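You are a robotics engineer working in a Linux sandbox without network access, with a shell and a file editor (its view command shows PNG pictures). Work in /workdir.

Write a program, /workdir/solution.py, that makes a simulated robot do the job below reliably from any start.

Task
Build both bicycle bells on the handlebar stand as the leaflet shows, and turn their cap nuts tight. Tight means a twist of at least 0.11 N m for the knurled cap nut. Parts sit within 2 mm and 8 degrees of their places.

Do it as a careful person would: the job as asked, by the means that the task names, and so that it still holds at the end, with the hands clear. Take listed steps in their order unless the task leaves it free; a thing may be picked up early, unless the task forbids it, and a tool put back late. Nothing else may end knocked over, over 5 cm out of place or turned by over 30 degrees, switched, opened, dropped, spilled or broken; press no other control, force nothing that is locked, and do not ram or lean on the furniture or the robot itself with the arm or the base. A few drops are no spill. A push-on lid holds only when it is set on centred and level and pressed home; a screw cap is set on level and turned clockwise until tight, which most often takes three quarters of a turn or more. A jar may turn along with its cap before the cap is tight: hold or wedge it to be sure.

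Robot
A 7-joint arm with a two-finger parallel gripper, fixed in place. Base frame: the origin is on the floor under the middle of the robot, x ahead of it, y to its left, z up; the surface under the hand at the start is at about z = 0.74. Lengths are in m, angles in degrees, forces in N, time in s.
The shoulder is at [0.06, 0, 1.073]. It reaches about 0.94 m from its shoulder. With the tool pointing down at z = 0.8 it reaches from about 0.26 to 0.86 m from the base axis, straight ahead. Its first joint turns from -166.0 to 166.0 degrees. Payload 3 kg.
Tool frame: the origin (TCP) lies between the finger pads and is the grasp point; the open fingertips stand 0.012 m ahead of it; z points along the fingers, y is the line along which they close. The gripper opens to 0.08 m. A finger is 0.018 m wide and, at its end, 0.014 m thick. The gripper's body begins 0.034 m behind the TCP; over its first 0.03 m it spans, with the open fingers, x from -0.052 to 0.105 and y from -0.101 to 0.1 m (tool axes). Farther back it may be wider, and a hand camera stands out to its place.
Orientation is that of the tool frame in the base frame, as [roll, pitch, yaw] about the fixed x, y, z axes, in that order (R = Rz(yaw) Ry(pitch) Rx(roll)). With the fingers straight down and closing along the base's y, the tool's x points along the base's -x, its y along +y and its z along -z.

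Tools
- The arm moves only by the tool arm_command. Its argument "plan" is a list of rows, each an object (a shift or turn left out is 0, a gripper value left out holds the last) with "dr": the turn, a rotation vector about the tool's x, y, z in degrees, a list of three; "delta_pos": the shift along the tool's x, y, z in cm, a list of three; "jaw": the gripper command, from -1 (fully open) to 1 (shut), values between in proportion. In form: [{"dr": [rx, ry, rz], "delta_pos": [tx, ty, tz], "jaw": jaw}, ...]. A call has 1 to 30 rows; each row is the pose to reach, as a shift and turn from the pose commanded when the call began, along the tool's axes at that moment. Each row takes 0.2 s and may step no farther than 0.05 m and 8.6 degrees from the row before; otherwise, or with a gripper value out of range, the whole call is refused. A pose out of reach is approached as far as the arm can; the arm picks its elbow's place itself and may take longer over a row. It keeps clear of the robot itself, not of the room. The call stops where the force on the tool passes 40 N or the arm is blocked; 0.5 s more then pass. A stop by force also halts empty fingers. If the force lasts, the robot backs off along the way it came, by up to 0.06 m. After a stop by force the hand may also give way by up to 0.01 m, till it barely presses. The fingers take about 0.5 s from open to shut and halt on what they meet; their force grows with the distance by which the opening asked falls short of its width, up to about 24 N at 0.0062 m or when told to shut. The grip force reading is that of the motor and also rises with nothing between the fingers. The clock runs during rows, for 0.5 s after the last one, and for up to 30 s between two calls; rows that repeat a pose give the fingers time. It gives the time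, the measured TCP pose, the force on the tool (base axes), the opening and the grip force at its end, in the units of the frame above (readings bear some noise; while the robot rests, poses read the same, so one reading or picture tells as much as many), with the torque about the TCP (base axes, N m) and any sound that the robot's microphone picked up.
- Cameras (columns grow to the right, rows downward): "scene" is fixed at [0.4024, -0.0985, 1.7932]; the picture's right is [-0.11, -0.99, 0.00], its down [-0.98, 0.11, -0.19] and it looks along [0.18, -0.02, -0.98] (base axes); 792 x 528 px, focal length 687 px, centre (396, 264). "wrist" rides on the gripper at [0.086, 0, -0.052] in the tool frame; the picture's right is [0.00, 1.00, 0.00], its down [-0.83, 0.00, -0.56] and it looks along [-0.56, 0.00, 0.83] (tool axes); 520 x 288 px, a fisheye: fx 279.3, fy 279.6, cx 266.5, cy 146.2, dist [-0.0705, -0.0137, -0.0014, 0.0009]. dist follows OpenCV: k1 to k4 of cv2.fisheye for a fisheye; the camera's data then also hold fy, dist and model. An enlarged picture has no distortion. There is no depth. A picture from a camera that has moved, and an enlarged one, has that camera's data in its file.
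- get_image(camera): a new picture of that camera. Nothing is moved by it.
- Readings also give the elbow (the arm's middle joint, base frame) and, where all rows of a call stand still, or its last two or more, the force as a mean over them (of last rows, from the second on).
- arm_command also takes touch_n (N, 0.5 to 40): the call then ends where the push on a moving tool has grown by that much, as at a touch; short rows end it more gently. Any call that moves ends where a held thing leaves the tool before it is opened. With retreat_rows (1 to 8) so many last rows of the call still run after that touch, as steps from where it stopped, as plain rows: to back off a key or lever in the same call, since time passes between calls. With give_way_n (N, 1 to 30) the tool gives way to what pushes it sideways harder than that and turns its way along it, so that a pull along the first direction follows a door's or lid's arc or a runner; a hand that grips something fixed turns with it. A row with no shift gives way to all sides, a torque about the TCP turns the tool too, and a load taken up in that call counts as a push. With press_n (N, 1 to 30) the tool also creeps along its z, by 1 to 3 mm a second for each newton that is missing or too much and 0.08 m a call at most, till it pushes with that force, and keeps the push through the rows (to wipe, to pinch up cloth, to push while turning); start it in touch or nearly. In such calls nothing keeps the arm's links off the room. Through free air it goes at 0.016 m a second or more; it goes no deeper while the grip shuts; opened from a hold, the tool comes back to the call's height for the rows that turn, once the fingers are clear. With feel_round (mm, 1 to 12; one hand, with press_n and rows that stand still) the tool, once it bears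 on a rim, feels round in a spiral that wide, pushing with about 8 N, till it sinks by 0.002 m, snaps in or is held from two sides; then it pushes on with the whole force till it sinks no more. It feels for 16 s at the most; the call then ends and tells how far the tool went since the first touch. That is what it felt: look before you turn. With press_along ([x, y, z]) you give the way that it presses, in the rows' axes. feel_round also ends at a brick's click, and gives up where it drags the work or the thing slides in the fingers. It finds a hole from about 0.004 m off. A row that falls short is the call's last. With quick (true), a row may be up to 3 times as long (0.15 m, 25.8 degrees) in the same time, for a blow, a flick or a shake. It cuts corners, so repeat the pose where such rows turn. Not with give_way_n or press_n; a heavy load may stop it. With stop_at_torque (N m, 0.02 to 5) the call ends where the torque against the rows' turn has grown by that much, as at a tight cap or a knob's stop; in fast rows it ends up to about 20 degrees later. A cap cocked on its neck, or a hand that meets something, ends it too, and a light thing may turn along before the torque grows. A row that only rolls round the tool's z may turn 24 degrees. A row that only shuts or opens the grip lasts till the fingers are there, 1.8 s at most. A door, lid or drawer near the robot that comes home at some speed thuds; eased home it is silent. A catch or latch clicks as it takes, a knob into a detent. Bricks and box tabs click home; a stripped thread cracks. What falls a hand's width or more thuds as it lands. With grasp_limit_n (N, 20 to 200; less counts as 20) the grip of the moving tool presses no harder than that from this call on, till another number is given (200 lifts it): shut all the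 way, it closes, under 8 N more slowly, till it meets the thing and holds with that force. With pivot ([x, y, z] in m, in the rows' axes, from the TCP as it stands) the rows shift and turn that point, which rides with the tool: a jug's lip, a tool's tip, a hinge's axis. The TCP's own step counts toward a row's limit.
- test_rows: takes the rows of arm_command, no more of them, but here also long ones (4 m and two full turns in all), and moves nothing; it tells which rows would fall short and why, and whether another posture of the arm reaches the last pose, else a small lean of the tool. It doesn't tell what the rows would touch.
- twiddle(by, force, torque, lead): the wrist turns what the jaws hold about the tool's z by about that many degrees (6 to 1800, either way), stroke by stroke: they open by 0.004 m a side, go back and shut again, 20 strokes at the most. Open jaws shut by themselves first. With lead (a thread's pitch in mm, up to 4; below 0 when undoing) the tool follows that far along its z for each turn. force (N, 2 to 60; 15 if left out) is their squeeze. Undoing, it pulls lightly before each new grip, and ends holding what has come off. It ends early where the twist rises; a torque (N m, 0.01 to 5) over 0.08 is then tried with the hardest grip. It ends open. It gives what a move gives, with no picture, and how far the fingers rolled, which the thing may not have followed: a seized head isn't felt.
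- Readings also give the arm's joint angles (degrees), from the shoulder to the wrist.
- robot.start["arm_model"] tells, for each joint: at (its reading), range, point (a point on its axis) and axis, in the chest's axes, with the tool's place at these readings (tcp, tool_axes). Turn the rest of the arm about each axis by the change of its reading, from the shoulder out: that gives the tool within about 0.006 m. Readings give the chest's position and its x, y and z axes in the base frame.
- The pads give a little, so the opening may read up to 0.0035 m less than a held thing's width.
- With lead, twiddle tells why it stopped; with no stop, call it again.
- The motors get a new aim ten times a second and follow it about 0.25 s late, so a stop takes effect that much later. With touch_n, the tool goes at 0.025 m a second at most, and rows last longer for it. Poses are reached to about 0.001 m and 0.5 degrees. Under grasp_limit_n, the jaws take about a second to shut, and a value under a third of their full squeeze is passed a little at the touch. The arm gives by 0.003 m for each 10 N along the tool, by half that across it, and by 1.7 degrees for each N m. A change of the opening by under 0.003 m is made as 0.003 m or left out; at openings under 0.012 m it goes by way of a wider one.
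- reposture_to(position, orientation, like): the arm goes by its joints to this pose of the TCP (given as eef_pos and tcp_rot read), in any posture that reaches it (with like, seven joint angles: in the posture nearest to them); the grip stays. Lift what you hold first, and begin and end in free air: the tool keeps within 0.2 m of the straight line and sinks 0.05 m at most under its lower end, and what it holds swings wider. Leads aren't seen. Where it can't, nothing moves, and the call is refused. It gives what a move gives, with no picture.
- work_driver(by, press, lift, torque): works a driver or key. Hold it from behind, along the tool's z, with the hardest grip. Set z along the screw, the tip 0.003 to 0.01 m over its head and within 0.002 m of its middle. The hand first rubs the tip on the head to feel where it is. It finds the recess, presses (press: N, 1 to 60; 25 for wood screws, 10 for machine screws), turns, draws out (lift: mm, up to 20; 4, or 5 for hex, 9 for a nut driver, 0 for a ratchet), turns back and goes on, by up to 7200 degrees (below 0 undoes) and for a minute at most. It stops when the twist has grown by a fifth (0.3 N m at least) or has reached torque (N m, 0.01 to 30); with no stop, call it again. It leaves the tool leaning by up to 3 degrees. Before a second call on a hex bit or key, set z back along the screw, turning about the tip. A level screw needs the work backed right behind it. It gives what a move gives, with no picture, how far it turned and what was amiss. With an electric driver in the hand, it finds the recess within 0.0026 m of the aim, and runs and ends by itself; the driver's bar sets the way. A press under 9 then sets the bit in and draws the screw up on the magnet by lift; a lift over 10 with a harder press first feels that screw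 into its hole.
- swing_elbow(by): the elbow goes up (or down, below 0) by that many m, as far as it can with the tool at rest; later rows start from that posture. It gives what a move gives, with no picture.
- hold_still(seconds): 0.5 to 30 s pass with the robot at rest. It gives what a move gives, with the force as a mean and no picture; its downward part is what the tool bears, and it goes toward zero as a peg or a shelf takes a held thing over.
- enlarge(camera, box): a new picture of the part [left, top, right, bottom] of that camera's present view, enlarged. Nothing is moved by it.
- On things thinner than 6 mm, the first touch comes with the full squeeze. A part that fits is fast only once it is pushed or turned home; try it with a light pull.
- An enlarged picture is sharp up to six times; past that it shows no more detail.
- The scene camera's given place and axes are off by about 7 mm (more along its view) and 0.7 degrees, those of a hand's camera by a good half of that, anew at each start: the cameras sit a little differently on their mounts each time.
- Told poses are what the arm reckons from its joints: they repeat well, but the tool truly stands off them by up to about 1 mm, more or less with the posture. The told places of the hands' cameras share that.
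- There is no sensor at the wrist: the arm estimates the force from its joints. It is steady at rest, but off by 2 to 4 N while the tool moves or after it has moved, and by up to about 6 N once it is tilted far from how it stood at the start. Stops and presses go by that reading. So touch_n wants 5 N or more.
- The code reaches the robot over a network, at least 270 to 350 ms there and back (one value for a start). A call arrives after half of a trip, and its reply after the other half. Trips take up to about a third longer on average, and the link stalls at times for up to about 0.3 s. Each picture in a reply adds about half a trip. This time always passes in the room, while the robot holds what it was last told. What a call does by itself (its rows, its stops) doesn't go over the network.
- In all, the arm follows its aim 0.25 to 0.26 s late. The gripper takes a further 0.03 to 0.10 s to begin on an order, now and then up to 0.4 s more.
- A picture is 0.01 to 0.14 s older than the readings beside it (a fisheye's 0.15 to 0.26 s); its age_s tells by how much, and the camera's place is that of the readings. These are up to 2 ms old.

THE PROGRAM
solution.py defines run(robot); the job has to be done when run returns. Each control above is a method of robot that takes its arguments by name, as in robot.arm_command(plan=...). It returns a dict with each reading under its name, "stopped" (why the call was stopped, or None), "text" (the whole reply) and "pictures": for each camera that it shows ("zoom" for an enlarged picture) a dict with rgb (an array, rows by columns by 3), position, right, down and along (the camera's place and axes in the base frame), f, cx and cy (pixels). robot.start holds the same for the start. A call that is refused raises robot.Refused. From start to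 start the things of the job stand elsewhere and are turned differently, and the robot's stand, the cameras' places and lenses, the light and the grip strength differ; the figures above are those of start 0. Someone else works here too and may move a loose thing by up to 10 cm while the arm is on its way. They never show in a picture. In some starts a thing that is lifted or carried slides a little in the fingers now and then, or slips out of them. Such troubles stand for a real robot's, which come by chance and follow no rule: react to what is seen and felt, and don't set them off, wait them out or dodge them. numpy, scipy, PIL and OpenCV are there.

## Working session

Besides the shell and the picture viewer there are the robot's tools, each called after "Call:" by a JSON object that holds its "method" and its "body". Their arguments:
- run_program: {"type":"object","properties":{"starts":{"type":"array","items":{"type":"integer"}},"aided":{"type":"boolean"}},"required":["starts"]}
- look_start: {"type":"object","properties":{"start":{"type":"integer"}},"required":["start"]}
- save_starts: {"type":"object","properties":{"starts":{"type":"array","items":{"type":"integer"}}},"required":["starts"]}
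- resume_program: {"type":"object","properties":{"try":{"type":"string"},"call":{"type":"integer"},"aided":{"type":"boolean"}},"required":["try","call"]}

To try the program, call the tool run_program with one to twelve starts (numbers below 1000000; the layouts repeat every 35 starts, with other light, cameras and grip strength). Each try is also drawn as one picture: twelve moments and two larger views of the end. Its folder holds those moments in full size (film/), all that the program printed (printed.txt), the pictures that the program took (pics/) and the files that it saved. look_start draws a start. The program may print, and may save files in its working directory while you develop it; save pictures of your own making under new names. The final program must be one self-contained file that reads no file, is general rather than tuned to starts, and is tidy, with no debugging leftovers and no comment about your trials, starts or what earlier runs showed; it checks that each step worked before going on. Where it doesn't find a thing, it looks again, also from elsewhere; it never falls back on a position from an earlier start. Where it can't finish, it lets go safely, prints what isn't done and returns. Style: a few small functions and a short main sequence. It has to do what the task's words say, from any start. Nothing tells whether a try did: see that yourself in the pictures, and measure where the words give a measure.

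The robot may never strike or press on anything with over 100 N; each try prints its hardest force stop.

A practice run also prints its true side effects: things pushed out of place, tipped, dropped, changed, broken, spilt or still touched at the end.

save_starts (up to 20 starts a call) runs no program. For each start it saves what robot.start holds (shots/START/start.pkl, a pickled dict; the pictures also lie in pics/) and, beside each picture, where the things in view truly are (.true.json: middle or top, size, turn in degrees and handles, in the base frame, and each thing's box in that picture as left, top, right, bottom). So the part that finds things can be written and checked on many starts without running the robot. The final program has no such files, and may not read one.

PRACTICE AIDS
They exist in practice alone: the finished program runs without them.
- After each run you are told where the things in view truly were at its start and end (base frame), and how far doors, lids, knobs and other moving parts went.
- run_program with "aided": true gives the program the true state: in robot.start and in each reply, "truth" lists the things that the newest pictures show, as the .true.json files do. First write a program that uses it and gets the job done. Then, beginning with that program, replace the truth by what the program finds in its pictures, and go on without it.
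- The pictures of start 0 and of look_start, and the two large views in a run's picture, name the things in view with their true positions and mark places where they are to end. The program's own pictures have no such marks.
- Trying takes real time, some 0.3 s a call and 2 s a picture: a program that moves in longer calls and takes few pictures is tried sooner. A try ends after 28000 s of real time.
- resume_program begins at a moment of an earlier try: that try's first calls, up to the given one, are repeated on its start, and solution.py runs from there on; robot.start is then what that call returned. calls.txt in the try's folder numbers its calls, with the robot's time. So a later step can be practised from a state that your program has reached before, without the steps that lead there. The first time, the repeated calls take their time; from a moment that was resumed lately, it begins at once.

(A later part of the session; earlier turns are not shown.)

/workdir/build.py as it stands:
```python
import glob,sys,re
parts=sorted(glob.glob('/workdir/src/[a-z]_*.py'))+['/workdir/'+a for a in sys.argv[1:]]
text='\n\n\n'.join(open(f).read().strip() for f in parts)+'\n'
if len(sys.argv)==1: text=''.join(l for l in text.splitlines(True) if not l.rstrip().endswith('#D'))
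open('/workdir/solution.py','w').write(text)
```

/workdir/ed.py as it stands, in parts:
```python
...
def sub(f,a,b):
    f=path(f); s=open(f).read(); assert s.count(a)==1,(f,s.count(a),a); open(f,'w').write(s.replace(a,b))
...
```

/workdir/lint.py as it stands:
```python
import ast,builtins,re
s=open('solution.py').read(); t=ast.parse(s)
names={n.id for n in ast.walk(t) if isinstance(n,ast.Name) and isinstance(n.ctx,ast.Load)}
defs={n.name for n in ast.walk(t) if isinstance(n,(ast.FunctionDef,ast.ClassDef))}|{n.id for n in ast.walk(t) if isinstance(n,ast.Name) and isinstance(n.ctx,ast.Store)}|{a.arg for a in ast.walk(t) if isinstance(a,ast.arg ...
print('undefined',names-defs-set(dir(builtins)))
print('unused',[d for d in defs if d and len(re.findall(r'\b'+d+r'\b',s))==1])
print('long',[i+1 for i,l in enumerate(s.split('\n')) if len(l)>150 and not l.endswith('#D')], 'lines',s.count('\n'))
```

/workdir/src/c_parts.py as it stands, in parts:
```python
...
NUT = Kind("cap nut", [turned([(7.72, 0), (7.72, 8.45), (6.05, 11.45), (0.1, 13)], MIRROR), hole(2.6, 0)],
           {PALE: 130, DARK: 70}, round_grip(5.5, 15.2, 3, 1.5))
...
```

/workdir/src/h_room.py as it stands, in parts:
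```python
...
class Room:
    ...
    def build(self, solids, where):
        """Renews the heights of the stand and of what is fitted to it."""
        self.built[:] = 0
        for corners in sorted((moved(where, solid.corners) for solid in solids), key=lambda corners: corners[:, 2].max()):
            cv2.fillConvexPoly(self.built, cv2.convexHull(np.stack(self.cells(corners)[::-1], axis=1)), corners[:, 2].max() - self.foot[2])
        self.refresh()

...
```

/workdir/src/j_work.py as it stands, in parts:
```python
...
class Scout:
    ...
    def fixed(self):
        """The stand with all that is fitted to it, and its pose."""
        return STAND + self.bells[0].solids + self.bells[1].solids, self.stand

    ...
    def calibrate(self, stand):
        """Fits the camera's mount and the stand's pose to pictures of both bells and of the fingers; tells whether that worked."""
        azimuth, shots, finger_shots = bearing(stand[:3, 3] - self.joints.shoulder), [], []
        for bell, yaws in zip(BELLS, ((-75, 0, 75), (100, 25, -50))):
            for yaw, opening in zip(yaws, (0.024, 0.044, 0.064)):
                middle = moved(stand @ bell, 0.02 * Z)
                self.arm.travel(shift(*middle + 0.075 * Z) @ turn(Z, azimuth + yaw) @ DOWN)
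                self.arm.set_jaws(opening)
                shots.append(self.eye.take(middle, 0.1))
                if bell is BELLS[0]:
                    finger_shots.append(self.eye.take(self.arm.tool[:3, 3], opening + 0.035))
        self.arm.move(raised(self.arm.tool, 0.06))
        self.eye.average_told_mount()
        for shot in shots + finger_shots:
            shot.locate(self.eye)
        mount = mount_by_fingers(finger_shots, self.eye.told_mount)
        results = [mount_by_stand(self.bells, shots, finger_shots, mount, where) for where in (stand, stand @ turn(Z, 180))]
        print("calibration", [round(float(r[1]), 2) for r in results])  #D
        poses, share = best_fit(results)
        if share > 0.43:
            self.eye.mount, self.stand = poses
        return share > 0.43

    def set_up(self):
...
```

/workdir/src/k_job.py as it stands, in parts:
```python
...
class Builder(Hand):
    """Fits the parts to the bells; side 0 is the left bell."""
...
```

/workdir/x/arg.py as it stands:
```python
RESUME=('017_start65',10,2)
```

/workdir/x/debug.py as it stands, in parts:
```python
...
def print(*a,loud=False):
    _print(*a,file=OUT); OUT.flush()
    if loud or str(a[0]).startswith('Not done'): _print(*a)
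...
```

```bash
cd /workdir && export OMP_NUM_THREADS=1 OPENBLAS_NUM_THREADS=1 && cat > x/hook1.py <<'E'
_seated=Builder.seated
def _s(self,kind,side):
    before=list(self.bells)
    ok=_seated(self,kind,side)
    if kind is NUT and not hasattr(self,'_lied'):
        self._lied=1; self.stand_lost=True; print('LIE'); self.bells=before; self.room.build(*self.fixed()); return False
    return ok
Builder.seated=_s
E
cat ed.py; ls runs | tail -20; grep -h -E "calibration|^stand" runs/01[5-7]_*/trace.txt | grep calib | head -50; cat runs/023_*/trace.txt | head -60
```

```text
def path(f): return f if f.startswith('/') else '/workdir/src/'+f+('' if f.endswith('.py') else '.py')
def sub(f,a,b):
    f=path(f); s=open(f).read(); assert s.count(a)==1,(f,s.count(a),a); open(f,'w').write(s.replace(a,b))
def between(f,a,b,new):
    f=path(f); s=open(f).read(); i=s.index(a); j=s.index(b,i) if b else len(s); open(f,'w').write(s[:i]+new+s[j:])
016_start57
016_start58
017_start47
017_start48
017_start52
017_start54
017_start58
017_start61
017_start62
017_start64
017_start65
017_start66
017_start67
017_start68
018_start61
019_start61
020_start61
021_start61
022_start65
023_start65
calibration [0.31, 0.21]
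calibration [0.3, 0.21]
calibration [0.3, 0.21]
calibration [0.3, 0.19]
calibration [0.28, 0.2]
calibration [0.32, 0.23]
calibration [0.29, 0.21]
calibration [0.28, 0.19]
calibration [0.3, 0.21]
calibration [0.27, 0.19]
calibration [0.31, 0.21]
calibration [0.13, 0.29]
calibration [0.26, 0.19]
calibration [0.29, 0.22]
calibration [0.31, 0.21]
calibration [0.3, 0.21]
calibration [0.31, 0.21]
calibration [0.33, 0.23]
calibration [0.33, 0.22]
calibration [0.33, 0.24]
calibration [0.29, 0.2]
calibration [0.11, 0.09]
calibration [0.12, 0.09]
calibration [0.57, 0.36]
calibration [0.56, 0.34]
calibration [0.59, 0.35]
calibration [0.59, 0.37]
calibration [0.58, 0.37]
calibration [0.46, 0.29]
calibration [0.55, 0.35]
calibration [0.58, 0.37]
calibration [0.59, 0.36]
calibration [0.57, 0.37]
calibration [0.61, 0.38]
calibration [0.6, 0.36]
 661 #8 examine cap nut [ 0.589 -0.319  0.749] share 0.66 agree 0.80 tilt 1 [ 0.587 -0.317  0.755] R 4.2
 661 #8  grasp cost 0.7 own 0.6 True w 15 lean 1 pitch 0 [-0. -0.  9.]
 669 #9  pre-grasp share 0.74 agree 0.83 [ 0.  -0.1 -0.1]
 673 #9  down miss [-1.1  0.  -0.2] F [ 0.2 -1.8  1.1]
 674 #9  gripped 14.4 F [ 0.2 -1.7  1.1]
 677 #10  in hand share 0.72 [-0.  -0.   0.1] [-0.1  0.3  0.6]
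 677 #10  seating cost 0.1
 684 #11  in hand share 0.73 [-0. -0.  0.] [-0.1 -0.1 -0.2]
 684 #12  bell share 0.49 [-0.4  0.8 -0.1]
 689 #12  insert miss [-0.  -0.1 -0. ] F [-0.2 -1.1  2.2] True
 689 #12   off [ 0.2  0.  -0.1]
 689 #13  in hand share 0.73 [-0.1  0.1 -0.3] [-0.1 -0.5  0.3]
 689 #13   off [-0.2 -0.   0.1]
 718 #13  twiddle 400 0.13 400.0 None z 46.5
 778 #13  twiddle 1300 0.13 1000.0 None z 40.7
  STOP t=844 the twist at the wrist rose to the torque asked for
 844 #13  twiddle 1300 0.13 770.0 the twist at the wrist rose to the torque asked for z 41.0
  STOP t=869 the twist at the wrist rose to the torque asked for
 869 #13  twiddle 200 0.2 148.0 the twist at the wrist rose to the torque asked for z 43.1
 872 #14  bell share 0.49 [-0.3 -0.2  0.5]
 872 #14  seated share 0.63 [-0.  -0.  -0.9] [ 0.3 -0.9  0.5]
LIE
 942 #14  twiddle -1500 0.3 -940.0 None z 45.8
1012 #14  twiddle -1500 0.3 -900.0 None z 45.3
  STOP t=1055 it has come off its thread and is still held
1055 #14  twiddle -1500 0.3 -540.0 it has come off its thread and is still held z 50.2
1074 #14  set down miss [-0.6 -0.6  0.2] tilt 0
stand [0.29, 0.26, 0.06, 0.27]
stand [0.29, 0.26, 0.06, 0.27, 0.01, -0.03, -0.01, -0.03]
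stand [0.29, 0.26, 0.06, 0.27, 0.01, -0.03, -0.01, -0.03, 0.08, 0.57, 0.08, 0.57]
calibration [0.37, 0.23]
stand [0.12, 0.59, -0.12, 0.16]
calibration [0.38, 0.24]
1223 #38 examine cap nut [ 0.486 -0.395  0.746] share 0.55 agree 0.81 tilt 0 [ 0.484 -0.395  0.745] R 4.0
1223 #38  grasp cost 7.6 own 0.6 False w 15 lean 0 pitch 0 [-0.  0.  9.]
1237 #39  pre-grasp share 0.75 agree 0.71 [-0.  -0.1 -0.1]
1241 #39  down miss [-0.2  0.5 -0.1] F [-0.8 -0.2  1. ]
1242 #39  gripped 14.0 F [ 0.1 -0.4  1.1]
1245 #40  in hand share 0.80 [-0.  -0.  -0.1] [ 0.2 -0.1  0.2]
1253 #40  set down miss [-0.2  0.  -0.7] tilt 0
1262 #42 examine cap nut [ 0.486 -0.394  0.745] share 0.61 agree 0.82 tilt 1 [ 0.486 -0.394  0.745] R 4.0
1262 #42  grasp cost 7.6 own 0.6 False w 15 lean 1 pitch 0 [-0.  0.  9.]
1270 #43  pre-grasp share 0.75 agree 0.82 [ 0.3 -0.3 -0. ]
1274 #43  down miss [-0.2  0.4  0.3] F [-0.7 -1.5  0.2]
1275 #43  gripped 14.0 F [-0.6 -1.2  0.5]
1278 #44  in hand share 0.67 [-0. -0.  0.] [-0.1 -0.1 -0.5]
1283 #44  set down miss [-0.2 -0.1  0.4] tilt 0
1293 #46 examine cap nut [ 0.486 -0.394  0.746] share 0.58 agree 0.82 tilt 1 [ 0.486 -0.394  0.745] R 3.9
1293 #46  grasp cost 7.6 own 0.6 False w 15 lean 1 pitch 0 [0. 0. 9.]
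1300 #47  pre-grasp share 0.76 agree 0.81 [0.1 0.1 0.1]
1303 #47  down miss [ 0.6 -0.1  0.6] F [-0.4  0.   0.3]
1305 #47  gripped 14.0 F [-0.3 -0.1  0.4]
1308 #48  in hand share 0.73 [-0.  -0.  -0.4] [-0.1  0.4  0.6]
1314 #48  set down miss [ 0.4 -0.4  0.3] tilt 1
1323 #50 examine cap nut [ 0.487 -0.394  0.746] share 0.58 agree 0.82 tilt 1 [ 0.486 -0.395  0.745] R 3.9
1323 #50  grasp cost 7.6 own 0.6 False w 15 lean 1 pitch 0 [-0.  0.  9.]
1330 #51  pre-grasp share 0.76 agree 0.81 [-0.1  0.4 -0. ]
1334 #51  down miss [ 0.1 -0.5  0.8] F [ 0.2 -1.4  1.6]
1335 #51  gripped 14.0 F [ 0.4 -1.6  1.5]
1338 #52  in hand share 0.75 [-0.1  0.  -0.5] [-0.1  0.1  0. ]
```

```bash
cd /workdir && cat src/a_geom.py src/b_solid.py src/c_parts.py src/d_fit.py
```

```text
"""Builds two bicycle bells on the handlebar stand.

The hand camera finds every part by fitting a model of it to pictures. A part that lies on its side or upside
down is first turned over on a free patch of the table; then it is set on its pin and looked at again.
Poses are 4 x 4 matrices in metres; the models are written in millimetres.
"""
import collections
import copy
import itertools

import cv2
import numpy as np
from scipy import ndimage
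from scipy.spatial import ConvexHull
from scipy.spatial.transform import Rotation

MM = 0.001
X, Y, Z = np.eye(3)
inv, norm = np.linalg.inv, np.linalg.norm


# ---------------------------------------------------------------- poses

def pose(position=(0, 0, 0), rotation=np.eye(3)):
    matrix = np.eye(4)
    matrix[:3, :3], matrix[:3, 3] = rotation, position
    return matrix


def shift(x=0.0, y=0.0, z=0.0):
    return pose((x, y, z))


def raised(matrix, by):
    return shift(z=by) @ matrix


def turn(axis, degrees):
    return pose(rotation=cv2.Rodrigues(np.radians(degrees) * np.asarray(axis, float))[0])


def nudge(step):
    """The pose of three shifts and a rotation vector."""
    return pose(step[:3], cv2.Rodrigues(np.array(step[3:6], float))[0])


def rotvec(matrix):
    return Rotation.from_matrix(matrix[:3, :3]).as_rotvec()


def moved(matrix, points):
    return np.asarray(points) @ matrix[:3, :3].T + matrix[:3, 3]


def angle(a, b):
    return np.degrees(np.arctan2(norm(np.cross(a, b)), np.dot(a, b)))


def swing(a, b):
    """The least turn that takes direction a to direction b."""
    axis = np.cross(a, b)
    return turn(axis / norm(axis) if norm(axis) > 1e-9 else X, angle(a, b))


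def tilt(matrix):
    return angle(matrix[:3, 2], Z)


def grid(*axes):
    return np.array(list(itertools.product(*axes)), float)


def bearing(vector):
    return np.degrees(np.arctan2(vector[1], vector[0]))


# ---------------------------------------------------------------- models

# The paints of models and pictures. Polished steel is a MIRROR: it shows the table, or a GLINT where it reflects upward.
TABLE, PALE, DARK, BLUE, RED, YELLOW, MIRROR, GLINT, WOOD, ORANGE, UNSEEN = range(11)


class Solid:
    """A convex body: its corners, its faces as planes, its paint and points along its sharp edges."""

    def __init__(self, corners, paint, creases=(), spacing=0.7):
        self.corners, self.paint, self.spacing, self.sunk = np.array(corners, float) * MM, paint, spacing * MM, 0.0
        hull = ConvexHull(self.corners)
        self.planes, self.triangles, self.normals = np.unique(hull.equations.round(6), axis=0), hull.simplices, hull.equations[:, :3]
        self.creases = np.concatenate([np.zeros((0, 6))] + [along(np.array(line) * MM, self.spacing) for line in creases])


def along(line, spacing):
    """Evenly spaced points of a polyline, each followed by the line's direction there."""
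    steps = np.diff(line, axis=0)
    lengths = norm(steps, axis=1) + 1e-12
    ends = np.cumsum(lengths)
    at = np.arange(spacing / 2, ends[-1], spacing)
    index = np.searchsorted(ends, at)
    direction = steps[index] / lengths[index, None]
    return np.hstack([line[index + 1] - direction * (ends[index] - at)[:, None], direction])


def ring(radius, z, at=(0, 0)):
    turns = np.linspace(0, 2 * np.pi, 49 if radius > 9 else 25)
    return np.c_[at[0] + radius * np.cos(turns), at[1] + radius * np.sin(turns), z + 0 * turns]


def turned(profile, paint, at=(0, 0), sharp=True, spacing=0.7):
    """A round body from its (radius, height) profile."""
    rings = [ring(radius, z, at) for radius, z in profile]
    return Solid(np.concatenate(rings), paint, rings if sharp else (), spacing)


def hole(radius, z, chamfer=0.6):
    """The mouth of a hole in the face at height z; the edge of the bore is sunk into the part."""
    sunk = chamfer if z > 1 else -chamfer
    mouth = Solid(np.vstack([ring(radius + chamfer, z + side) for side in (-0.02, 0.02)]), DARK, [ring(radius, z - sunk)], 0.5)
    mouth.sunk = sunk * MM
    return mouth


def slab(outline, low, high, paint, spacing=0.7):
    rings = [[(x, y, z) for x, y in outline + outline[:1]] for z in (low, high)]
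    return Solid(rings[0] + rings[1], paint, rings + [list(pair) for pair in zip(*rings)][1:], spacing)


def block(xs, ys, zs, paint, radius=0.0, spacing=0.7):
    """A box with rounded edges."""
    ball = np.array([v for v in itertools.product((-1, 0, 1), repeat=3) if any(v)], float)
    ball *= radius / norm(ball, axis=1)[:, None]
    inner = np.array(list(itertools.product(*[(low + radius, high - radius) for low, high in (xs, ys, zs)])))
    return Solid((inner[:, None] + ball).reshape(-1, 3), paint, spacing=spacing)


def hidden(points, eye, solids):
    """Which points have one of the solids between them and the eye."""
    result = np.zeros(len(points), bool)
    for solid in solids:
        normals, offsets = solid.planes[:, :3], solid.planes[:, 3] + 0.08 * MM
        at_point, at_eye = points @ normals.T + offsets, normals @ eye + offsets
        open_to = np.flatnonzero(~((at_point > 0) & (at_eye > 0)).any(axis=1))
        at_point = at_point[open_to]
        crossing = at_point / (at_point - at_eye + 1e-15)
        enters = np.where(at_point > 0, crossing, 0).max(axis=1, initial=0)
        result[open_to] |= enters < np.where(at_eye > 0, crossing, 1).min(axis=1, initial=1)
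    return result


def visible_edges(solids, to_camera, blockers=()):
    """Points and directions of the outlines and creases that a camera sees; blockers are (solids, their pose)."""
    found = []
    for solid in solids:
        seen = moved(to_camera, solid.corners)
        rim = cv2.convexHull(np.float32(1000 * seen[:, :2] / seen[:, 2:]), returnPoints=False)[:, 0]
        rim = along(solid.corners[np.r_[rim, rim[0]]], solid.spacing)
        found += [np.c_[rim, rim[:, :3]], np.c_[solid.creases, solid.creases[:, :3] + solid.sunk * Z]]
    found, eye = np.concatenate(found), inv(to_camera)[:3, 3]
    for others, where in [*blockers, (solids, np.eye(4))]:
        found = found[~hidden(moved(inv(where), found[:, 6:]), moved(inv(where), eye), others)]
    return found[:, :3], found[:, 3:6]


# Where the pads may take a part: the middle between them, their distance, half the extent of what they touch, the
# turns about the part's axis, and the lowest height for the fingertips on its seat (None if it isn't seated so).
Grip = collections.namedtuple("Grip", "centre width half_x half_z yaws floor")


def round_grip(height, width, half_z, floor):
    return [Grip((0, 0, height), width, 0.5, half_z, range(0, 360, 6), floor)]


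class Kind:
    """A kind of part. Its z axis runs up through its hole, as it sits in the finished bell.

    paints gives the area in square millimetres that each paint shows from above; turns tells in how many ways
    the part fits its seat, 0 for a round one.
    """

    def __init__(self, name, solids, paints, grips, turns=0):
        self.name, self.solids, self.paints, self.grips, self.turns = name, solids, paints, grips, turns
        self.corners = np.concatenate([solid.corners for solid in solids])
        self.surface = np.concatenate([self.corners] + [solid.creases[::3, :3] for solid in solids])
        self.middle = (self.corners.min(axis=0) + self.corners.max(axis=0)) / 2
        self.size = np.ptp(self.corners, axis=0).max()


def toothed(radius, low, high, teeth, paint):
    """A gear wheel: a disc with the outlines of its teeth as creases."""
    turns = (np.arange(teeth)[:, None] + (-0.33, -0.12, 0.12, 0.33)) * 2 * np.pi / teeth
    radii, rims = radius + np.array([0, 1, 1, 0]), [ring(radius, low), ring(radius, high)]
    tops = np.stack([radii * np.cos(turns), radii * np.sin(turns), high - 0.4 + 0 * turns], axis=2)
    return Solid(np.vstack(rims), paint, [*tops, *(tops - (high - low - 0.8) * Z)], 0.5)


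def rectangle(x0, x1, half_width):
    return [(x0, -half_width), (x1, -half_width), (x1, half_width), (x0, half_width)]


def dome(name, paint):
    profile = [(29.2, 0), (29.25, 6), (28.6, 11), (26.4, 15), (22, 18), (17, 20), (11, 21.3), (3.5, 21.7)]
    shell = Solid(np.vstack([ring(*step) for step in profile]), paint, [ring(27.8, 0)], 1.2)
    from_inside = hole(2.7, 20.6, 0.25)
    from_inside.sunk = -21 * MM
    return Kind(name, [shell, hole(2.7, 21.7, 0.25), from_inside], {paint: 2700}, round_grip(5, 58, 3, -2))


LEVER = Kind("thumb lever", [
    block((-34.15, -22.05), (-7.05, 7.05), (0, 15.9), PALE, 1.8), slab(rectangle(-23, -3, 3.5), 0, 2.8, PALE),
    slab([(3, -2.25), (21.3, -4.85), (21.3, 4.85), (3, 2.25)], 0, 2.8, PALE),
    turned([(5, 0), (5, 6.7)], PALE), hole(2.22, 6.7), hole(2.22, 0)], {PALE: 480},
    [Grip((-28.1, 0, 8), 14, 4, 4, (0, 180), 0), Grip((-6.4, 0, 2), 55.4, 3.5, 2, (90, 270), None)], turns=1)
GEAR = Kind("gear", [toothed(10, 4.1, 8.05, 26, BLUE), turned([(3.4, 0), (3.4, 4.1)], BLUE), hole(2.23, 8.05), hole(2.23, 0)],
            {BLUE: 380}, round_grip(6, 20.3, 1.8, 3.2))
STRIKER = Kind("striker", [
    slab(rectangle(-21, 21, 5.95), 4.9, 6.9, MIRROR), turned([(4.3, 0), (4.3, 5)], MIRROR),
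    turned([(6.55, 4.9), (6.55, 8.3)], MIRROR), hole(2.75, 8.3), hole(2.75, 0),
    *[turned([(r, 6.9), (r, top)], paint, (x, 0)) for x in (-17, 17) for r, top, paint in ((5.15, 8.45, YELLOW), (1.95, 9.3, MIRROR))]],
    {PALE: 350, YELLOW: 130},
    [*[Grip((x, 0, 5.9), 12, 7.5, 1, (0, 180), 2.7) for x in (-13, 13)], Grip((0, 0, 6.8), 44, 2, 1.6, (90, 270), None)], turns=2)
SPACER = Kind("spacer", [turned([(5.65, 0), (6.03, 0.4), (6.03, 7.7), (5.65, 8.1)], DARK, sharp=False), hole(2.76, 8.1), hole(2.76, 0)],
              {DARK: 140}, round_grip(4.05, 12, 3, 0.7))
DOMES = [dome("red dome", RED), dome("brass dome", YELLOW)]
NUT = Kind("cap nut", [turned([(7.72, 0), (7.72, 8.45), (6.05, 11.45), (0.1, 13)], MIRROR), hole(2.6, 0)],
           {PALE: 130, DARK: 70}, round_grip(5.5, 15.2, 3, 1.5))

# The stand's x axis runs along its bar; the levers point to -y. A bell's origin is the middle of its plate.
BELLS = [shift(x * MM, 0, 67.4 * MM) for x in (-55.05, 55.05)]
LEVER_SEAT = shift(0, -17.08 * MM) @ turn(Z, 56.7)
GEAR_SEAT = shift(14.66 * MM, 5.27 * MM)


def bell_base():
    def at(seat, x=0, y=0):
        return tuple(moved(seat, (x * MM, y * MM, 0))[:2] / MM)
    return [turned([(26.03, -2.9), (26.03, 0)], DARK, spacing=1),
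            slab([at(LEVER_SEAT, *corner) for corner in rectangle(-20.8, -6, 7.9)], -2.9, 0, DARK),
            turned([(4, 0), (4, 3.8)], PALE), turned([(2.5, 0), (2.5, 33.6), (1.3, 35.6)], MIRROR),
            *[turned([(2, 0), (2, top - 0.8), (1.4, top)], MIRROR, at(seat)) for seat, top in ((LEVER_SEAT, 9.2), (GEAR_SEAT, 8.7))],
            *[turned([(1.5, 0), (1.5, 3.5)], DARK, at(LEVER_SEAT, -16, y)) for y in (-6.5, 6.5)]]


def placed(solids, where):
    """Copies of the solids at another pose."""
    copies = [copy.copy(solid) for solid in solids]
    for solid in copies:
        solid.corners, solid.planes, solid.normals = moved(where, solid.corners), solid.planes @ inv(where), solid.normals @ where[:3, :3].T
        solid.creases = np.hstack([moved(where, solid.creases[:, :3]), solid.creases[:, 3:] @ where[:3, :3].T])
    return copies


STAND = [block((-110, 110), (-45, 45), (0, 15.5), BLUE, 2, spacing=3),
         *[block((x - 6, x + 6), (-15, 15), (10, 66), BLUE, 2, spacing=3) for x in (-99.2, 99.2)],
         *placed([turned([(11, -115), (11, 115)], MIRROR, spacing=30)], shift(z=50 * MM) @ turn(Y, 90))]
BELL_BASES = [placed(bell_base(), bell) for bell in BELLS]


def fingers(opening):
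    """Both fingers in the tool's axes: the pad, the steel behind it and the shank."""
    def piece(paint, side, *sections):
        corners = [(x, side * (opening / MM / 2 + y), z) for half, z, *ys in sections for y in ys for x in (-half, half)]
        return Solid(corners, paint)
    return [piece(paint, side, *sections) for side in (-1, 1) for paint, *sections in (
        (DARK, (9.07, 10.85, 0.2, 9.46), (9.07, -4.5, 0.2, 9.5)), (PALE, (9.07, 10.85, 9.46, 14.25), (9.07, -4.5, 9.5, 14.5)),
        (PALE, (9.07, -4.5, 8.3, 15.5), (10.5, -25, 15, 29)))]


# ---------------------------------------------------------------- fitting models to pictures

def pixels(shot, points):
    """Where points, given in the camera's axes, fall in its picture."""
    return shot.focal * points[..., :2] / np.maximum(points[..., 2:], 1e-3) + shot.centre


def edge_profiles(shot, to_camera, points, directions, reach):
    """For model edge points: pixels, normals and the picture's relative contrast along each normal."""
    at = pixels(shot, moved(to_camera, points))
    tangent = pixels(shot, moved(to_camera, points + directions * 0.1 * MM)) - at
    tangent /= norm(tangent, axis=1)[:, None] + 1e-12
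    normal = tangent @ [[0, 1], [-1, 0]]
    steps = np.arange(-reach - 1, reach + 2)[None, :, None]
    lines = [np.float32(at[:, None] + steps * normal[:, None] + side * tangent[:, None]) for side in (-2, 0, 2)]
    colour = sum(cv2.remap(shot.smooth, line, None, cv2.INTER_LINEAR, borderMode=cv2.BORDER_REPLICATE) for line in lines) / 3
    brightness = ndimage.uniform_filter1d(colour.mean(axis=2), 9, axis=1)[:, 1:-1]
    contrast = norm(colour[:, 2:] - colour[:, :-2], axis=2)
    contrast[((at < 3) | (at > np.array(shot.smooth.shape[1::-1]) - 4)).any(axis=1)] = 0
    return at, normal, contrast, contrast / (brightness + 30)


def match_edges(shot, solids, to_camera, blockers, reach):
    """Pairs the model's edge points with the picture's edges up to reach (m) away: points, pixels, normals, weights."""
    points, directions = visible_edges(solids, to_camera, blockers)
    if not len(points):
        return points, np.zeros((0, 2)), np.zeros((0, 2)), np.zeros(0)
    reach = int(max(3, reach * shot.focal / max(moved(to_camera, points)[:, 2].mean(), 0.02)))
    at, normal, contrast, relative = edge_profiles(shot, to_camera, points, directions, reach)
    clarity = (relative ** 2 / (relative ** 2 + 0.12 ** 2))[:, 1:-1]
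    peaks = (contrast[:, 1:-1] > contrast[:, :-2]) & (contrast[:, 1:-1] >= contrast[:, 2:])
    best = (peaks * clarity * np.exp(-(np.arange(1 - reach, reach) / reach) ** 2)).argmax(axis=1)
    rows = np.arange(len(at))
    before, top, after = (contrast[rows, best + k] for k in range(3))
    offset = best + 1 - reach + np.clip(0.5 * (before - after) / np.minimum(before - 2 * top + after, -1e-6), -1, 1)
    return points, at + offset[:, None] * normal, normal, (peaks * clarity)[rows, best]


def fit(scenes, place, spread, reaches):
    """Adjusts parameters until the models' edges lie on the pictures' edges.

    scenes holds (shot, solids, blockers); place(parameters) gives each scene's model-to-camera pose; spread is how
    far from zero each parameter is expected. Returns the parameters and the share of edges that the pictures show.
    """
    x, spread = np.zeros(len(spread)), np.array(spread, float)
    for reach in reaches:
        pairs = [match_edges(shot, solids, to_camera, blockers, reach * MM)
                 for (shot, solids, blockers), to_camera in zip(scenes, place(x))]
        clarity = np.concatenate([pair[3] for pair in pairs])

        def misses(values):
            gaps = []
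            for (shot, _, _), to_camera, (points, at, normal, _) in zip(scenes, place(values), pairs):
                seen = moved(to_camera, points)
                gaps.append(((pixels(shot, seen) - at) * normal).sum(axis=1) * seen[:, 2] / shot.focal / MM)
            return np.concatenate(gaps)

        slopes = np.stack([misses(x + step) - misses(x) for step in np.eye(len(x)) * 1e-6], axis=1) / 1e-6
        miss, step, scale = misses(x), np.zeros(len(x)), 0.3 * reach
        for _ in range(4):
            weight = clarity / (1 + ((miss + slopes @ step) / scale) ** 2) ** 2 / (3 * scale) ** 2
            normal_matrix = slopes.T * weight @ slopes + np.diag(spread ** -2)
            step = -np.linalg.solve(normal_matrix, slopes.T * weight @ miss + x / spread ** 2)
        x = x + step
    return x, (clarity * np.exp(-(misses(x) / 0.25) ** 2)).sum() / max(len(clarity), 1)


def best_fit(results):
    """Of (pose, share) pairs, the one with the largest share."""
    return max(results, key=lambda result: result[1])
```

```bash
cd /workdir && cat src/e_see.py
```

```text
# ---------------------------------------------------------------- colours

def colour_features(image):
    """Redness, blueness and brightness, all logarithmic."""
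    logs = np.log(image + 4)
    return logs[..., 0] - logs[..., 1], logs[..., 2] - logs[..., 1], logs.mean(axis=2)


def table_colour(image):
    red, blue, bright = colour_features(image)
    green = (red < -0.1) & (blue < 0.05)
    return np.array([np.median(feature[green]) for feature in (red, blue, bright)]) if green.mean() > 0.1 else None


def paint_labels(image, table):
    """Sorts the pixels by paint; the table's colour sets the white balance."""
    red, blue, bright = colour_features(image)
    red, blue = red - (table[0] + 0.245), blue - (table[1] + 0.12)
    labels = np.where(bright > table[2] - 0.15, PALE, DARK).astype(np.uint8)
    labels[(red < -0.12) & (bright > table[2] - 0.85)] = TABLE
    labels[(red > 0.14) & (blue < -0.1)] = WOOD
    labels[(red > 0.37) & (blue < -0.3)] = ORANGE
    labels[blue > 0.14] = BLUE
    labels[red > 0.58] = RED
    labels[(blue < -0.6) & (red < -0.75 * blue)] = YELLOW
    labels[image.min(axis=2) > 195] = PALE
    near = [cv2.dilate(np.uint8(labels == paint), np.ones((5, 5))) > 0 for paint in (TABLE, WOOD)]
    labels[near[0] & near[1] & (labels == np.clip(labels, PALE, DARK)) & (blue < -0.08) & (bright < table[2] + 0.3)] = WOOD
    return labels


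def corner_pixels(shot, solid, to_camera, scale=1.0, origin=(0, 0)):
    """A solid's corners in a picture, in sixteenths of a pixel."""
    return np.int32(np.clip((pixels(shot, moved(to_camera, solid.corners)) - origin) * scale, -1e5, 1e5) * 16)


def painted(shot, solids, to_camera, scale, origin, size):
    """A drawing of the solids' paints."""
    canvas, eye, up = np.zeros((size, size), np.uint8), inv(to_camera)[:3, 3], shot.camera[2, :3] @ to_camera[:3, :3]
    for solid in sorted(solids, key=lambda s: s.corners[:, 2].max() if eye[2] > 0 else -s.corners[:, 2].min()):
        if solid.sunk * (eye[2] - solid.corners[0, 2]) < 0:
            continue
        corners = corner_pixels(shot, solid, to_camera, scale, origin)
        cv2.fillConvexPoly(canvas, cv2.convexHull(corners), solid.paint, shift=4)
        if solid.paint == MIRROR:
            ray = solid.corners.mean(axis=0) - eye
            facing = solid.normals @ ray
            glinting = (facing < 0) & (ray @ up > 2 * facing * (solid.normals @ up))
            if glinting.any():
                cv2.fillPoly(canvas, corners[solid.triangles[glinting]], GLINT, shift=4)
    return canvas


def paint_gains(labels, paint):
    """How much each pixel speaks for or against a surface of this paint."""
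    gains = np.full(UNSEEN + 1, -0.4, np.float32)
    gains[[TABLE, WOOD]], gains[PALE] = -0.7, 0
    if paint == MIRROR:
        gains[:], gains[[PALE, DARK]] = -0.03, 0.3
    elif paint == GLINT:
        gains[[PALE, DARK, TABLE, WOOD]] = 1, 0.2, -0.5, -0.5
    elif paint == YELLOW:
        gains[[WOOD, ORANGE, RED]] = -0.25, 0, 0
    elif paint != RED:
        gains[DARK] = 0.1
    gains[[paint, UNSEEN]] = 1, 0
    return gains[labels]


def orientations(kind):
    """Ways in which a part may lie."""
    if kind.turns:
        return [turn(Z, yaw) @ turn(Y, pitch) @ turn(X, roll) for yaw in range(0, 360 // kind.turns, 12)
                for roll in (0, 35, -35, 75, -75, 100, -100, 180) for pitch in ((0, 17, -17) if abs(roll) % 180 < 40 else (0,))]
    leans = {GEAR: (16, 33, 60, 90, 120, 150), SPACER: (30, 60, 90), NUT: (25, 60, 90, 125, 160)}.get(kind, (10, 20, 35))
    return [np.eye(4), turn(X, 180)] + [turn(Z, yaw) @ turn(X, lean) for lean in leans for yaw in range(0, 360, 20)]


def nearest_point(shots, spots, guess):
    """The point that the shots show at these pixels; along a single ray it stays near the guess."""
    matrix, vector = np.eye(3) * 1e-4, guess * 1e-4
    for shot, spot in zip(shots, spots):
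        ray = shot.camera[:3, :3] @ np.r_[(spot - shot.centre) / shot.focal, 1]
        across = np.eye(3) - np.outer(ray, ray) / ray.dot(ray)
        matrix, vector = matrix + across, vector + across @ shot.camera[:3, 3]
    return np.linalg.solve(matrix, vector)


def paint_search(kind, shots, guess, turns, slack):
    """For each orientation, the place within slack of the guess where the paints agree best: (score, pose), best first."""
    paints, size, windows = sorted({solid.paint for solid in kind.solids} | {GLINT}), 56, []
    for shot in shots:
        seen = moved(inv(shot.camera), guess)
        scale = 42 * seen[2] / (kind.size * shot.focal)
        margin = int(42 * slack / kind.size) + 1
        origin = pixels(shot, seen) - size / 2 / scale
        warp = np.c_[np.eye(2) * scale, margin - origin * scale]
        gains = [cv2.warpAffine(cv2.GaussianBlur(paint_gains(shot.labels, paint), (0, 0), 0.4 / scale), warp,
                                (size + 2 * margin,) * 2) for paint in paints]
        remote = norm(np.indices((2 * margin + 1,) * 2) - margin, axis=0) / margin * min(slack / 0.035, 1)
        windows.append((shot, scale, origin, margin, np.dstack(gains), 1 - 0.3 * remote ** 2))
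    found = []
    for rotation in turns:
        where, score, spots = shift(*guess) @ rotation @ shift(*-kind.middle), 0, []
        for shot, scale, origin, margin, gains, nearness in windows:
            drawing = painted(shot, kind.solids, inv(shot.camera) @ where, scale, origin, size)
            _, best, _, corner = cv2.minMaxLoc(nearness * cv2.matchTemplate(gains, np.float32(drawing[..., None] == paints), cv2.TM_CCORR))
            score += best / len(shots)
            spots.append(origin + (size / 2 + np.array(corner) - margin) / scale)
        found.append((score, shift(*nearest_point(shots, spots, guess) - guess) @ where))
    return sorted(found, key=lambda item: -item[0])


def paint_agreement(kind, shot, where):
    """From about 1 for the right part in the right pose down to 0; its paint spilling over the outline counts against."""
    size, to_camera = shot.labels.shape[0], inv(shot.camera) @ where
    drawing = painted(shot, kind.solids, to_camera, 1, (0, 0), size)
    gains = sum(paint_gains(shot.labels[drawing == paint], paint).sum() for paint in np.unique(drawing[drawing > 0]))
    reach = int(2.5 * MM * shot.focal / max(moved(to_camera, kind.middle)[2], 0.05))
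    around = (cv2.dilate(drawing, np.ones((2 * reach + 1,) * 2)) > 0) & (drawing == 0)
    area = ((drawing > 0) & (drawing != MIRROR) & (shot.labels != UNSEEN)).sum() + 0.3 * (drawing == MIRROR).sum()
    return (gains - np.isin(shot.labels[around], list(kind.paints)).sum()) / (area + 50)


def edges_explained(kind, shot, where):
    """How many cells of a 1.5 mm grid hold an edge of the picture that lies on one of the model's."""
    to_camera = inv(shot.camera) @ where
    points, at, _, clarity = match_edges(shot, kind.solids, to_camera, [(shot.fingers, inv(where) @ shot.tool)], 0.3 * MM)
    scale = shot.focal * MM / moved(to_camera, kind.middle)[2]
    close = norm(at - pixels(shot, moved(to_camera, points)), axis=1) < 0.25 * scale
    return len(np.unique(np.rint(at[close & (clarity > 0.4)] / scale / 1.5), axis=0))


def refine(kind, shots, where, reaches, spread=(3, 3, 10), blockers=(), line=None):
    """Fits a part's pose to the edges. Returns the pose and the share of edges seen.

    spread tells how far off the pose may be: across and along a line (the first line of sight) in mm, and in degrees.
    """
    middle = moved(where, kind.middle)
    axes = shift(*middle) @ swing(Z, middle - shots[0].camera[:3, 3] if line is None else line)
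    scenes = [(shot, kind.solids, [(solids, inv(where) @ at) for solids, at in [(shot.fingers, shot.tool), *blockers]]) for shot in shots]
    cameras, back = [inv(shot.camera) @ axes for shot in shots], inv(axes) @ where
    x, share = fit(scenes, lambda x: [camera @ nudge(x) @ back for camera in cameras],
                   [spread[0] * MM, spread[0] * MM, spread[1] * MM, *np.radians([spread[2]] * 3)], reaches)
    return axes @ nudge(x) @ back, share


def tooth_turns(kind, where):
    return [where @ turn(Z, yaw) for yaw in ((0, 4.6, 9.2) if kind is GEAR else (0,))]


def hole_light(shots, poses):
    """For poses of a dome, how bright the pictures are where its hole would be."""
    light = 0
    for shot in shots:
        seen = moved(inv(shot.camera), poses[:, :3, 3] + 21.4 * MM * poses[:, :3, 2])
        blurred = cv2.GaussianBlur(np.log(shot.smooth[..., 0] + 10), (0, 0), MM * shot.focal / max(seen[0, 2], 0.05))
        light += cv2.remap(blurred, np.float32(pixels(shot, seen))[None], None, cv2.INTER_LINEAR, borderValue=6)[0]
    return light / len(shots)


def tipped(kind, where, lean):
    """The pose after a turn about the part's middle, given as a rotation vector in degrees."""
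    return where @ shift(*kind.middle) @ nudge([0, 0, 0, *np.radians(lean)]) @ shift(*-kind.middle)


Finding = collections.namedtuple("Finding", "rating where share agreement")
RECOGNISED = 1.95


def finding(kind, shots, where, room, blockers):
    """Fits a part from a rough pose, and rates the result by edges, paints and whether it rests on something."""
    where, share = refine(kind, shots, where, (2.5, 2, 1.5, 1, 0.7, 0.5), blockers=blockers)
    rating = 0
    if kind in DOMES:
        trials = np.array([tipped(kind, where, (*lean, 0)) for lean in itertools.product(range(-36, 37, 3), repeat=2)])
        where, share = refine(kind, shots, trials[hole_light(shots, trials).argmin()], (1.5, 1, 0.7, 0.5), blockers=blockers)
        rating = 0.5 * (4.5 - hole_light(shots, where[None])[0])
    agreement = np.mean([paint_agreement(kind, shot, where) for shot in shots])
    rating += np.mean([edges_explained(kind, shot, where) for shot in shots]) / (2 * kind.size / MM)
    rating += 2 * share + agreement - 0.25 * min(abs(room.hovering(kind, where)) / (4 * MM), 1) ** 2
    return Finding(rating, where, share, agreement)


def find_pose(kind, shots, guess, room, blockers=()):
    """The best finding for a part that lies near the guess."""
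    def best_of(poses, *others):
        return max([finding(kind, shots, where, room, blockers) for where in poses] + [*others], key=lambda found: found.rating)

    guess = moved(paint_search(kind, shots, guess, orientations(kind)[::5], 0.035)[0][1], kind.middle)
    ranked = [where for _, where in paint_search(kind, shots, guess, orientations(kind), 0.004 + kind.size / 5)]
    distinct, axes = [next(where for where in ranked if tilt(where) < 1)], slice(0 if kind.turns == 1 else 2, 3)
    for where in ranked:
        if len(distinct) < 12 and all(norm((where - other)[:3, axes]) > 0.45 for other in distinct):
            distinct.append(where)
    best = best_of(distinct)
    for lean in (14, 8):
        best = best_of([tipped(kind, best.where, lean * axis) for axis in (X, -X, Y, -Y)], best)
    where, share = best_fit(refine(kind, shots, trial, (1, 0.7, 0.5, 0.4, 0.3), blockers=blockers) for trial in tooth_turns(kind, best.where))
    return best._replace(where=tipped(kind, where, 180 * X) if kind is SPACER and tilt(where) > 90 else where, share=share)


def held_pose(kind, shot, held, blockers=()):
    """Where a held part is now, in the tool's axes, and the share of its edges seen; it may have slid or turned.

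    One picture tells distance poorly, so within a millimetre or so the part is taken to have slid straight down.
    """
    middle, results = shift(*moved(held, kind.middle)), []
    for x, z, pitch in ((0, 0, 0), (2.5, 2.5, 0), (-2.5, -2.5, 0), (3, -2, 0), (-3, 2, 0), (0, 5, 0), (0, 0, 14), (0, 0, -14)):
        start = shot.tool @ shift(x * MM, 0, z * MM) @ middle @ turn(Y, pitch) @ inv(middle) @ held
        where, share = refine(kind, [shot], start, (2.5, 2, 1.5, 1, 0.7, 0.5), (3, 2, 6), blockers)
        results.append((where, share - 0.04 * any((x, z, pitch))))
    where, share = refine(kind, [shot], best_fit(results)[0], (0.7, 0.5, 0.4, 0.3), (2, 1.5, 5), blockers)
    slid, sight = (moved(where, kind.middle) - origin[:3, 3] for origin in (shot.tool @ middle, shot.camera))
    sight /= norm(sight)
    farther = np.clip(slid[:2] @ sight[:2] / (sight[:2] @ sight[:2] + 0.05), -1.5 * MM, 1.5 * MM)
    return inv(shot.tool) @ shift(*-farther * sight) @ where, share
```

```bash
cd /workdir && export OMP_NUM_THREADS=1 OPENBLAS_NUM_THREADS=1 && python - <<'E'
from ed import *
sub('j_work','''        if share > 0.43:
            self.eye.mount, self.stand = poses
        return share > 0.43
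''','''        worked = share > (0.43 if self.stand is None else 0.32)
        if worked:
            self.eye.mount, self.stand = poses
        return worked
''')
E
python build.py x/debug.py x/resume.py x/hook1.py x/arg.py && python lint.py; ls runs/017_start65
```

```text
undefined set()
unused ['__getattr__']
long [721, 1571, 1577, 1597, 1613] lines 1645
calls.txt
extra.pkl
film.png
log.pkl
printed.txt
solution.py
trace.txt
```

Call:
{"method": "resume_program", "body": {"try": "017_start65", "call": 293}}

```text
start 65: the program ran to its end; ended at 2029 s after 344 calls; force stops 1, the hardest at 40 N; side effects: none; picture: runs/024_start65/film.png
truly, at the start (base frame, m): bell stand middle [0.585, -0.005, 0.791], turned -129.0 degrees; thumb lever middle [0.688, 0.204, 0.758], turned -78.0 degrees; bell gear middle [0.471, 0.238, 0.744], turned 23.0 degrees; bell striker middle [0.514, 0.229, 0.745], turned 99.0 degrees; bell spacer middle [0.559, 0.191, 0.754], turned 123.0 degrees; red bell dome middle [0.689, -0.212, 0.761], turned -65.0 degrees; thumb lever middle [0.686, 0.341, 0.758], turned -3.0 degrees; bell gear middle [0.647, 0.222, 0.754], turned 77.0 degrees; bell striker middle [0.635, 0.332, 0.755], turned 87.0 degrees; bell spacer middle [0.597, 0.141, 0.744], turned 161.0 degrees; brass bell dome middle [0.582, -0.238, 0.761], turned -94.0 degrees; knurled cap nut middle [0.587, -0.317, 0.756], turned 157.0 degrees; knurled cap nut middle [0.678, -0.289, 0.756], turned -153.0 degrees; dome board middle [0.616, -0.245, 0.745], turned -96.0 degrees
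truly, at the end (base frame, m): bell stand middle [0.577, 0.002, 0.791], turned -124.0 degrees; thumb lever middle [0.53, -0.028, 0.816], turned -69.0 degrees; red bell dome middle [0.608, 0.047, 0.825], turned -95.0 degrees; thumb lever middle [0.592, 0.063, 0.816], turned -70.0 degrees; brass bell dome middle [0.547, -0.044, 0.825], turned -41.0 degrees; knurled cap nut middle [0.608, 0.047, 0.842], turned 9.0 degrees; knurled cap nut middle [0.547, -0.044, 0.842], turned -121.0 degrees; dome board middle [0.616, -0.245, 0.745], turned -96.0 degrees; bell leaflet middle [0.893, -0.036, 0.873], turned -95.0 degrees; bell works board middle [0.62, 0.251, 0.748], turned -90.0 degrees
cap nut 0 False
cap nut 1 True
end t=2029 cpu 166 shots 91
```

```bash
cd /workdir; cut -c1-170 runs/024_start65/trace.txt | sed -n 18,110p
```

```text
 928 #13  twiddle 600 0.13 287.0 the twist at the wrist rose to the torque asked for z 43.4
 948 #13  twiddle 200 0.2 200.0 None z 43.6
 952 #14  bell share 0.45 [-0.  -0.2  0.8]
 952 #14  seated share 0.64 [-0.   0.  -0.9] [ 0.5 -1.  -0.2]
LIE
  STOP t=996 it turns too hard, or the strokes slip, at about 0.25 N m
 996 #14  twiddle -1500 0.3 -321.0 it turns too hard, or the strokes slip, at about 0.25 N m z 44.2
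1060 #14  twiddle -1500 0.3 -790.0 None z 46.5
  STOP t=1136 it turns too hard, or the strokes slip, at about 0.24 N m
1136 #14  twiddle -1500 0.3 -580.0 it turns too hard, or the strokes slip, at about 0.24 N m z 46.3
1201 #14  twiddle -1500 0.3 -830.0 None z 47.7
  STOP t=1237 the twist at the wrist rose to the torque asked for
1237 #14  twiddle -1500 0.3 -140.0 the twist at the wrist rose to the torque asked for z 43.8
stand [0.01, 0.28, 0.3, 0.25]
stand [0.01, 0.28, 0.3, 0.25, -0.01, -0.03, -0.0, -0.04]
stand [0.01, 0.28, 0.3, 0.25, -0.01, -0.03, -0.0, -0.04, 0.07, 0.57, -0.01, 0.46]
calibration [0.39, 0.27]
1351 #35 examine cap nut [0.619 0.038 0.846] share 0.64 agree 0.71 tilt 2 [0.619 0.038 0.841] R 3.8
1351 #35  grasp cost 0.7 own 0.6 True w 15 lean 2 pitch 0 [-0.  0.  9.]
1361 #36  pre-grasp share 0.76 agree 0.68 [-0.2  0.  -0.2]
1365 #36  down miss [ 0.4  0.6 -0.1] F [ 0.3 -0.3 -0.6]
1367 #36  gripped 14.0 F [-1.2 -1.5 -0.6]
1378 #38 examine cap nut [0.619 0.038 0.841] share 0.69 agree 0.73 tilt 2 [0.618 0.039 0.841] R 4.1
1378 #38  grasp cost 0.7 own 0.6 True w 15 lean 2 pitch 0 [-0.  0.  9.]
1388 #39  pre-grasp share 0.82 agree 0.57 [-0.  -0.2  0.2]
1392 #39  down miss [0.3 0.7 0.2] F [ 0.4 -0.4  1.4]
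1394 #39  gripped 14.0 F [-0.1  0.   1.5]
1409 #41 examine cap nut [0.618 0.039 0.841] share 0.69 agree 0.73 tilt 1 [0.617 0.04  0.841] R 4.2
1409 #41  grasp cost 0.7 own 0.6 True w 15 lean 1 pitch 0 [ 0. -0.  9.]
1417 #42  pre-grasp share 0.76 agree 0.70 [ 0.  -0.1 -0.1]
1421 #42  down miss [ 0.2 -0.4  0.5] F [-0.3 -1.3  1.3]
1422 #42  gripped 14.4 F [-1.2 -1.5  1.3]
1435 #44 examine cap nut [0.617 0.04  0.841] share 0.71 agree 0.73 tilt 1 [0.617 0.041 0.841] R 4.1
1449 #44  drag miss [-0.3  0.1  0.9] F [-1.3 -1.3  1.6]
1453 #44  dragged [ 19.9  34.7 -13.5] F [-2.2 -1.7  1.5]
1461 #46 examine cap nut [0.617 0.041 0.841] share 0.72 agree 0.72 tilt 1 [0.616 0.041 0.841] R 4.1
1461 #46  grasp cost 0.7 own 0.6 True w 15 lean 1 pitch 0 [ 0. -0.  9.]
1474 #47  pre-grasp share 0.79 agree 0.78 [ 0.  -0.1 -0. ]
1478 #47  down miss [-0.4 -0.4  0.1] F [ 0.5 -0.6  0.4]
1480 #47  gripped 14.0 F [ 0.5 -0.7  0. ]
1493 #49 examine cap nut [0.616 0.041 0.841] share 0.68 agree 0.73 tilt 1 [0.615 0.041 0.841] R 4.1
1493 #49  grasp cost 0.7 own 0.6 True w 15 lean 1 pitch 0 [-0. -0.  9.]
1502 #50  pre-grasp share 0.76 agree 0.79 [-0.   0.1 -0. ]
1506 #50  down miss [0.6 0.4 0.3] F [-1.8 -0.6  0.8]
1507 #50  gripped 14.4 F [-2.8  0.1  0.1]
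1520 #52 examine cap nut [0.615 0.041 0.841] share 0.72 agree 0.75 tilt 0 [0.615 0.042 0.841] R 4.2
1520 #52  grasp cost 0.7 own 0.6 True w 15 lean 0 pitch 0 [-0.  0.  9.]
1530 #53  pre-grasp share 0.78 agree 0.55 [0.1 0.  0.1]
1533 #53  down miss [-0.2  0.2 -0.2] F [ 0.1 -1.7  0.2]
1535 #53  gripped 14.0 F [ 0.5 -1.8  0.6]
1550 #55 examine cap nut [0.615 0.042 0.841] share 0.62 agree 0.75 tilt 0 [0.614 0.042 0.841] R 4.0
1564 #55  drag miss [0.3 0.1 0.7] F [-0.2 -0.9  1.3]
1567 #55  dragged [ 20.4  35.2 -13.6] F [-1.2 -0.2  0.6]
1576 #57 examine cap nut [0.614 0.042 0.841] share 0.69 agree 0.72 tilt 2 [0.614 0.043 0.84 ] R 4.0
1576 #57  grasp cost 0.7 own 0.6 True w 15 lean 2 pitch 0 [-0. -0.  9.]
1585 #58  pre-grasp share 0.71 agree 0.58 [0. 0. 0.]
1589 #58  down miss [ 0.  -0.1 -0.4] F [-1.1 -1.3  0.5]
1591 #58  gripped 14.4 F [-1.5 -1.2  0.7]
1602 #60 examine cap nut [0.614 0.043 0.84 ] share 0.66 agree 0.74 tilt 1 [0.613 0.043 0.841] R 4.0
1602 #60  grasp cost 0.7 own 0.6 True w 15 lean 1 pitch 0 [0. 0. 9.]
1612 #61  pre-grasp share 0.75 agree 0.63 [-0.2 -0.  -0.3]
1616 #61  down miss [ 0.3 -0.  -0.3] F [-0.5 -0.1  0.5]
1617 #61  gripped 14.4 F [-0.6  0.   0. ]
1627 #63 examine cap nut [0.613 0.043 0.841] share 0.58 agree 0.77 tilt 1 [0.612 0.044 0.841] R 4.0
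1627 #63  grasp cost 0.7 own 0.6 True w 15 lean 1 pitch 0 [-0.  0.  9.]
1636 #64  pre-grasp share 0.74 agree 0.79 [ 0.  -0.1 -0.1]
1639 #64  down miss [ 0.4  0.4 -0.7] F [ 0.3 -0.1  0.1]
1641 #64  gripped 14.4 F [-3.6  1.9  0.8]
1654 #66 examine cap nut [0.612 0.044 0.841] share 0.63 agree 0.77 tilt 1 [0.612 0.044 0.841] R 4.2
1668 #66  drag miss [0.6 0.5 1.1] F [ 0.2 -0.9  1.9]
1671 #66  dragged [ 20.5  35.3 -15.1] F [-0.5 -2.   2.1]
1680 #68 examine cap nut [0.612 0.044 0.841] share 0.60 agree 0.78 tilt 1 [0.612 0.044 0.841] R 4.1
1680 #68  grasp cost 0.7 own 0.6 True w 15 lean 1 pitch 0 [-0.  0.  9.]
1689 #69  pre-grasp share 0.73 agree 0.59 [ 0.1  0.  -0.1]
1693 #69  down miss [ 0.1 -0.3  0.3] F [-1.1 -1.5  0.3]
1694 #69  gripped 14.4 F [-0.5 -1.3  0.8]
1706 #71 examine cap nut [0.612 0.044 0.841] share 0.62 agree 0.80 tilt 1 [0.611 0.045 0.841] R 4.1
1706 #71  grasp cost 0.7 own 0.6 True w 15 lean 1 pitch 0 [-0.  0.  9.]
1716 #72  pre-grasp share 0.71 agree 0.64 [-0.   0.2 -0.2]
1720 #72  down miss [0.2 0.1 0. ] F [-1.4 -0.8 -1.8]
1721 #72  gripped 14.4 F [-1.5 -0.9 -1.6]
1731 #74 examine cap nut [0.611 0.045 0.841] share 0.61 agree 0.80 tilt 2 [0.61  0.046 0.841] R 4.0
1731 #74  grasp cost 7.7 own 0.6 False w 15 lean 3 pitch 4 [-2. -0.  9.]
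1740 #75  pre-grasp share 0.74 agree 0.79 [-0.2 -0.2  0. ]
1744 #75  down miss [0.3 0.3 0.3] F [ 0.1 -1.3  0.9]
1745 #75  gripped 14.4 F [-2.2 -1.8  1.8]
1758 #77 examine cap nut [0.61  0.046 0.841] share 0.62 agree 0.82 tilt 1 [0.609 0.047 0.841] R 4.0
1772 #77  drag miss [0.4 0.3 0.6] F [-0.6 -0.9  1. ]
1776 #77  dragged [ 28.6  28.8 -16.3] F [ 0.3 -0.7 -0.3]
1784 #79 examine cap nut [0.609 0.047 0.841] share 0.56 agree 0.82 tilt 1 [0.609 0.047 0.841] R 4.0
1784 #79  grasp cost 0.7 own 0.6 True w 15 lean 1 pitch 0 [ 0. -0.  9.]
1794 #80  pre-grasp share 0.70 agree 0.62 [ 0.  -0.1 -0. ]
1798 #80  down miss [ 0.1  0.5 -0.8] F [-0.2 -0.9 -0.4]
```

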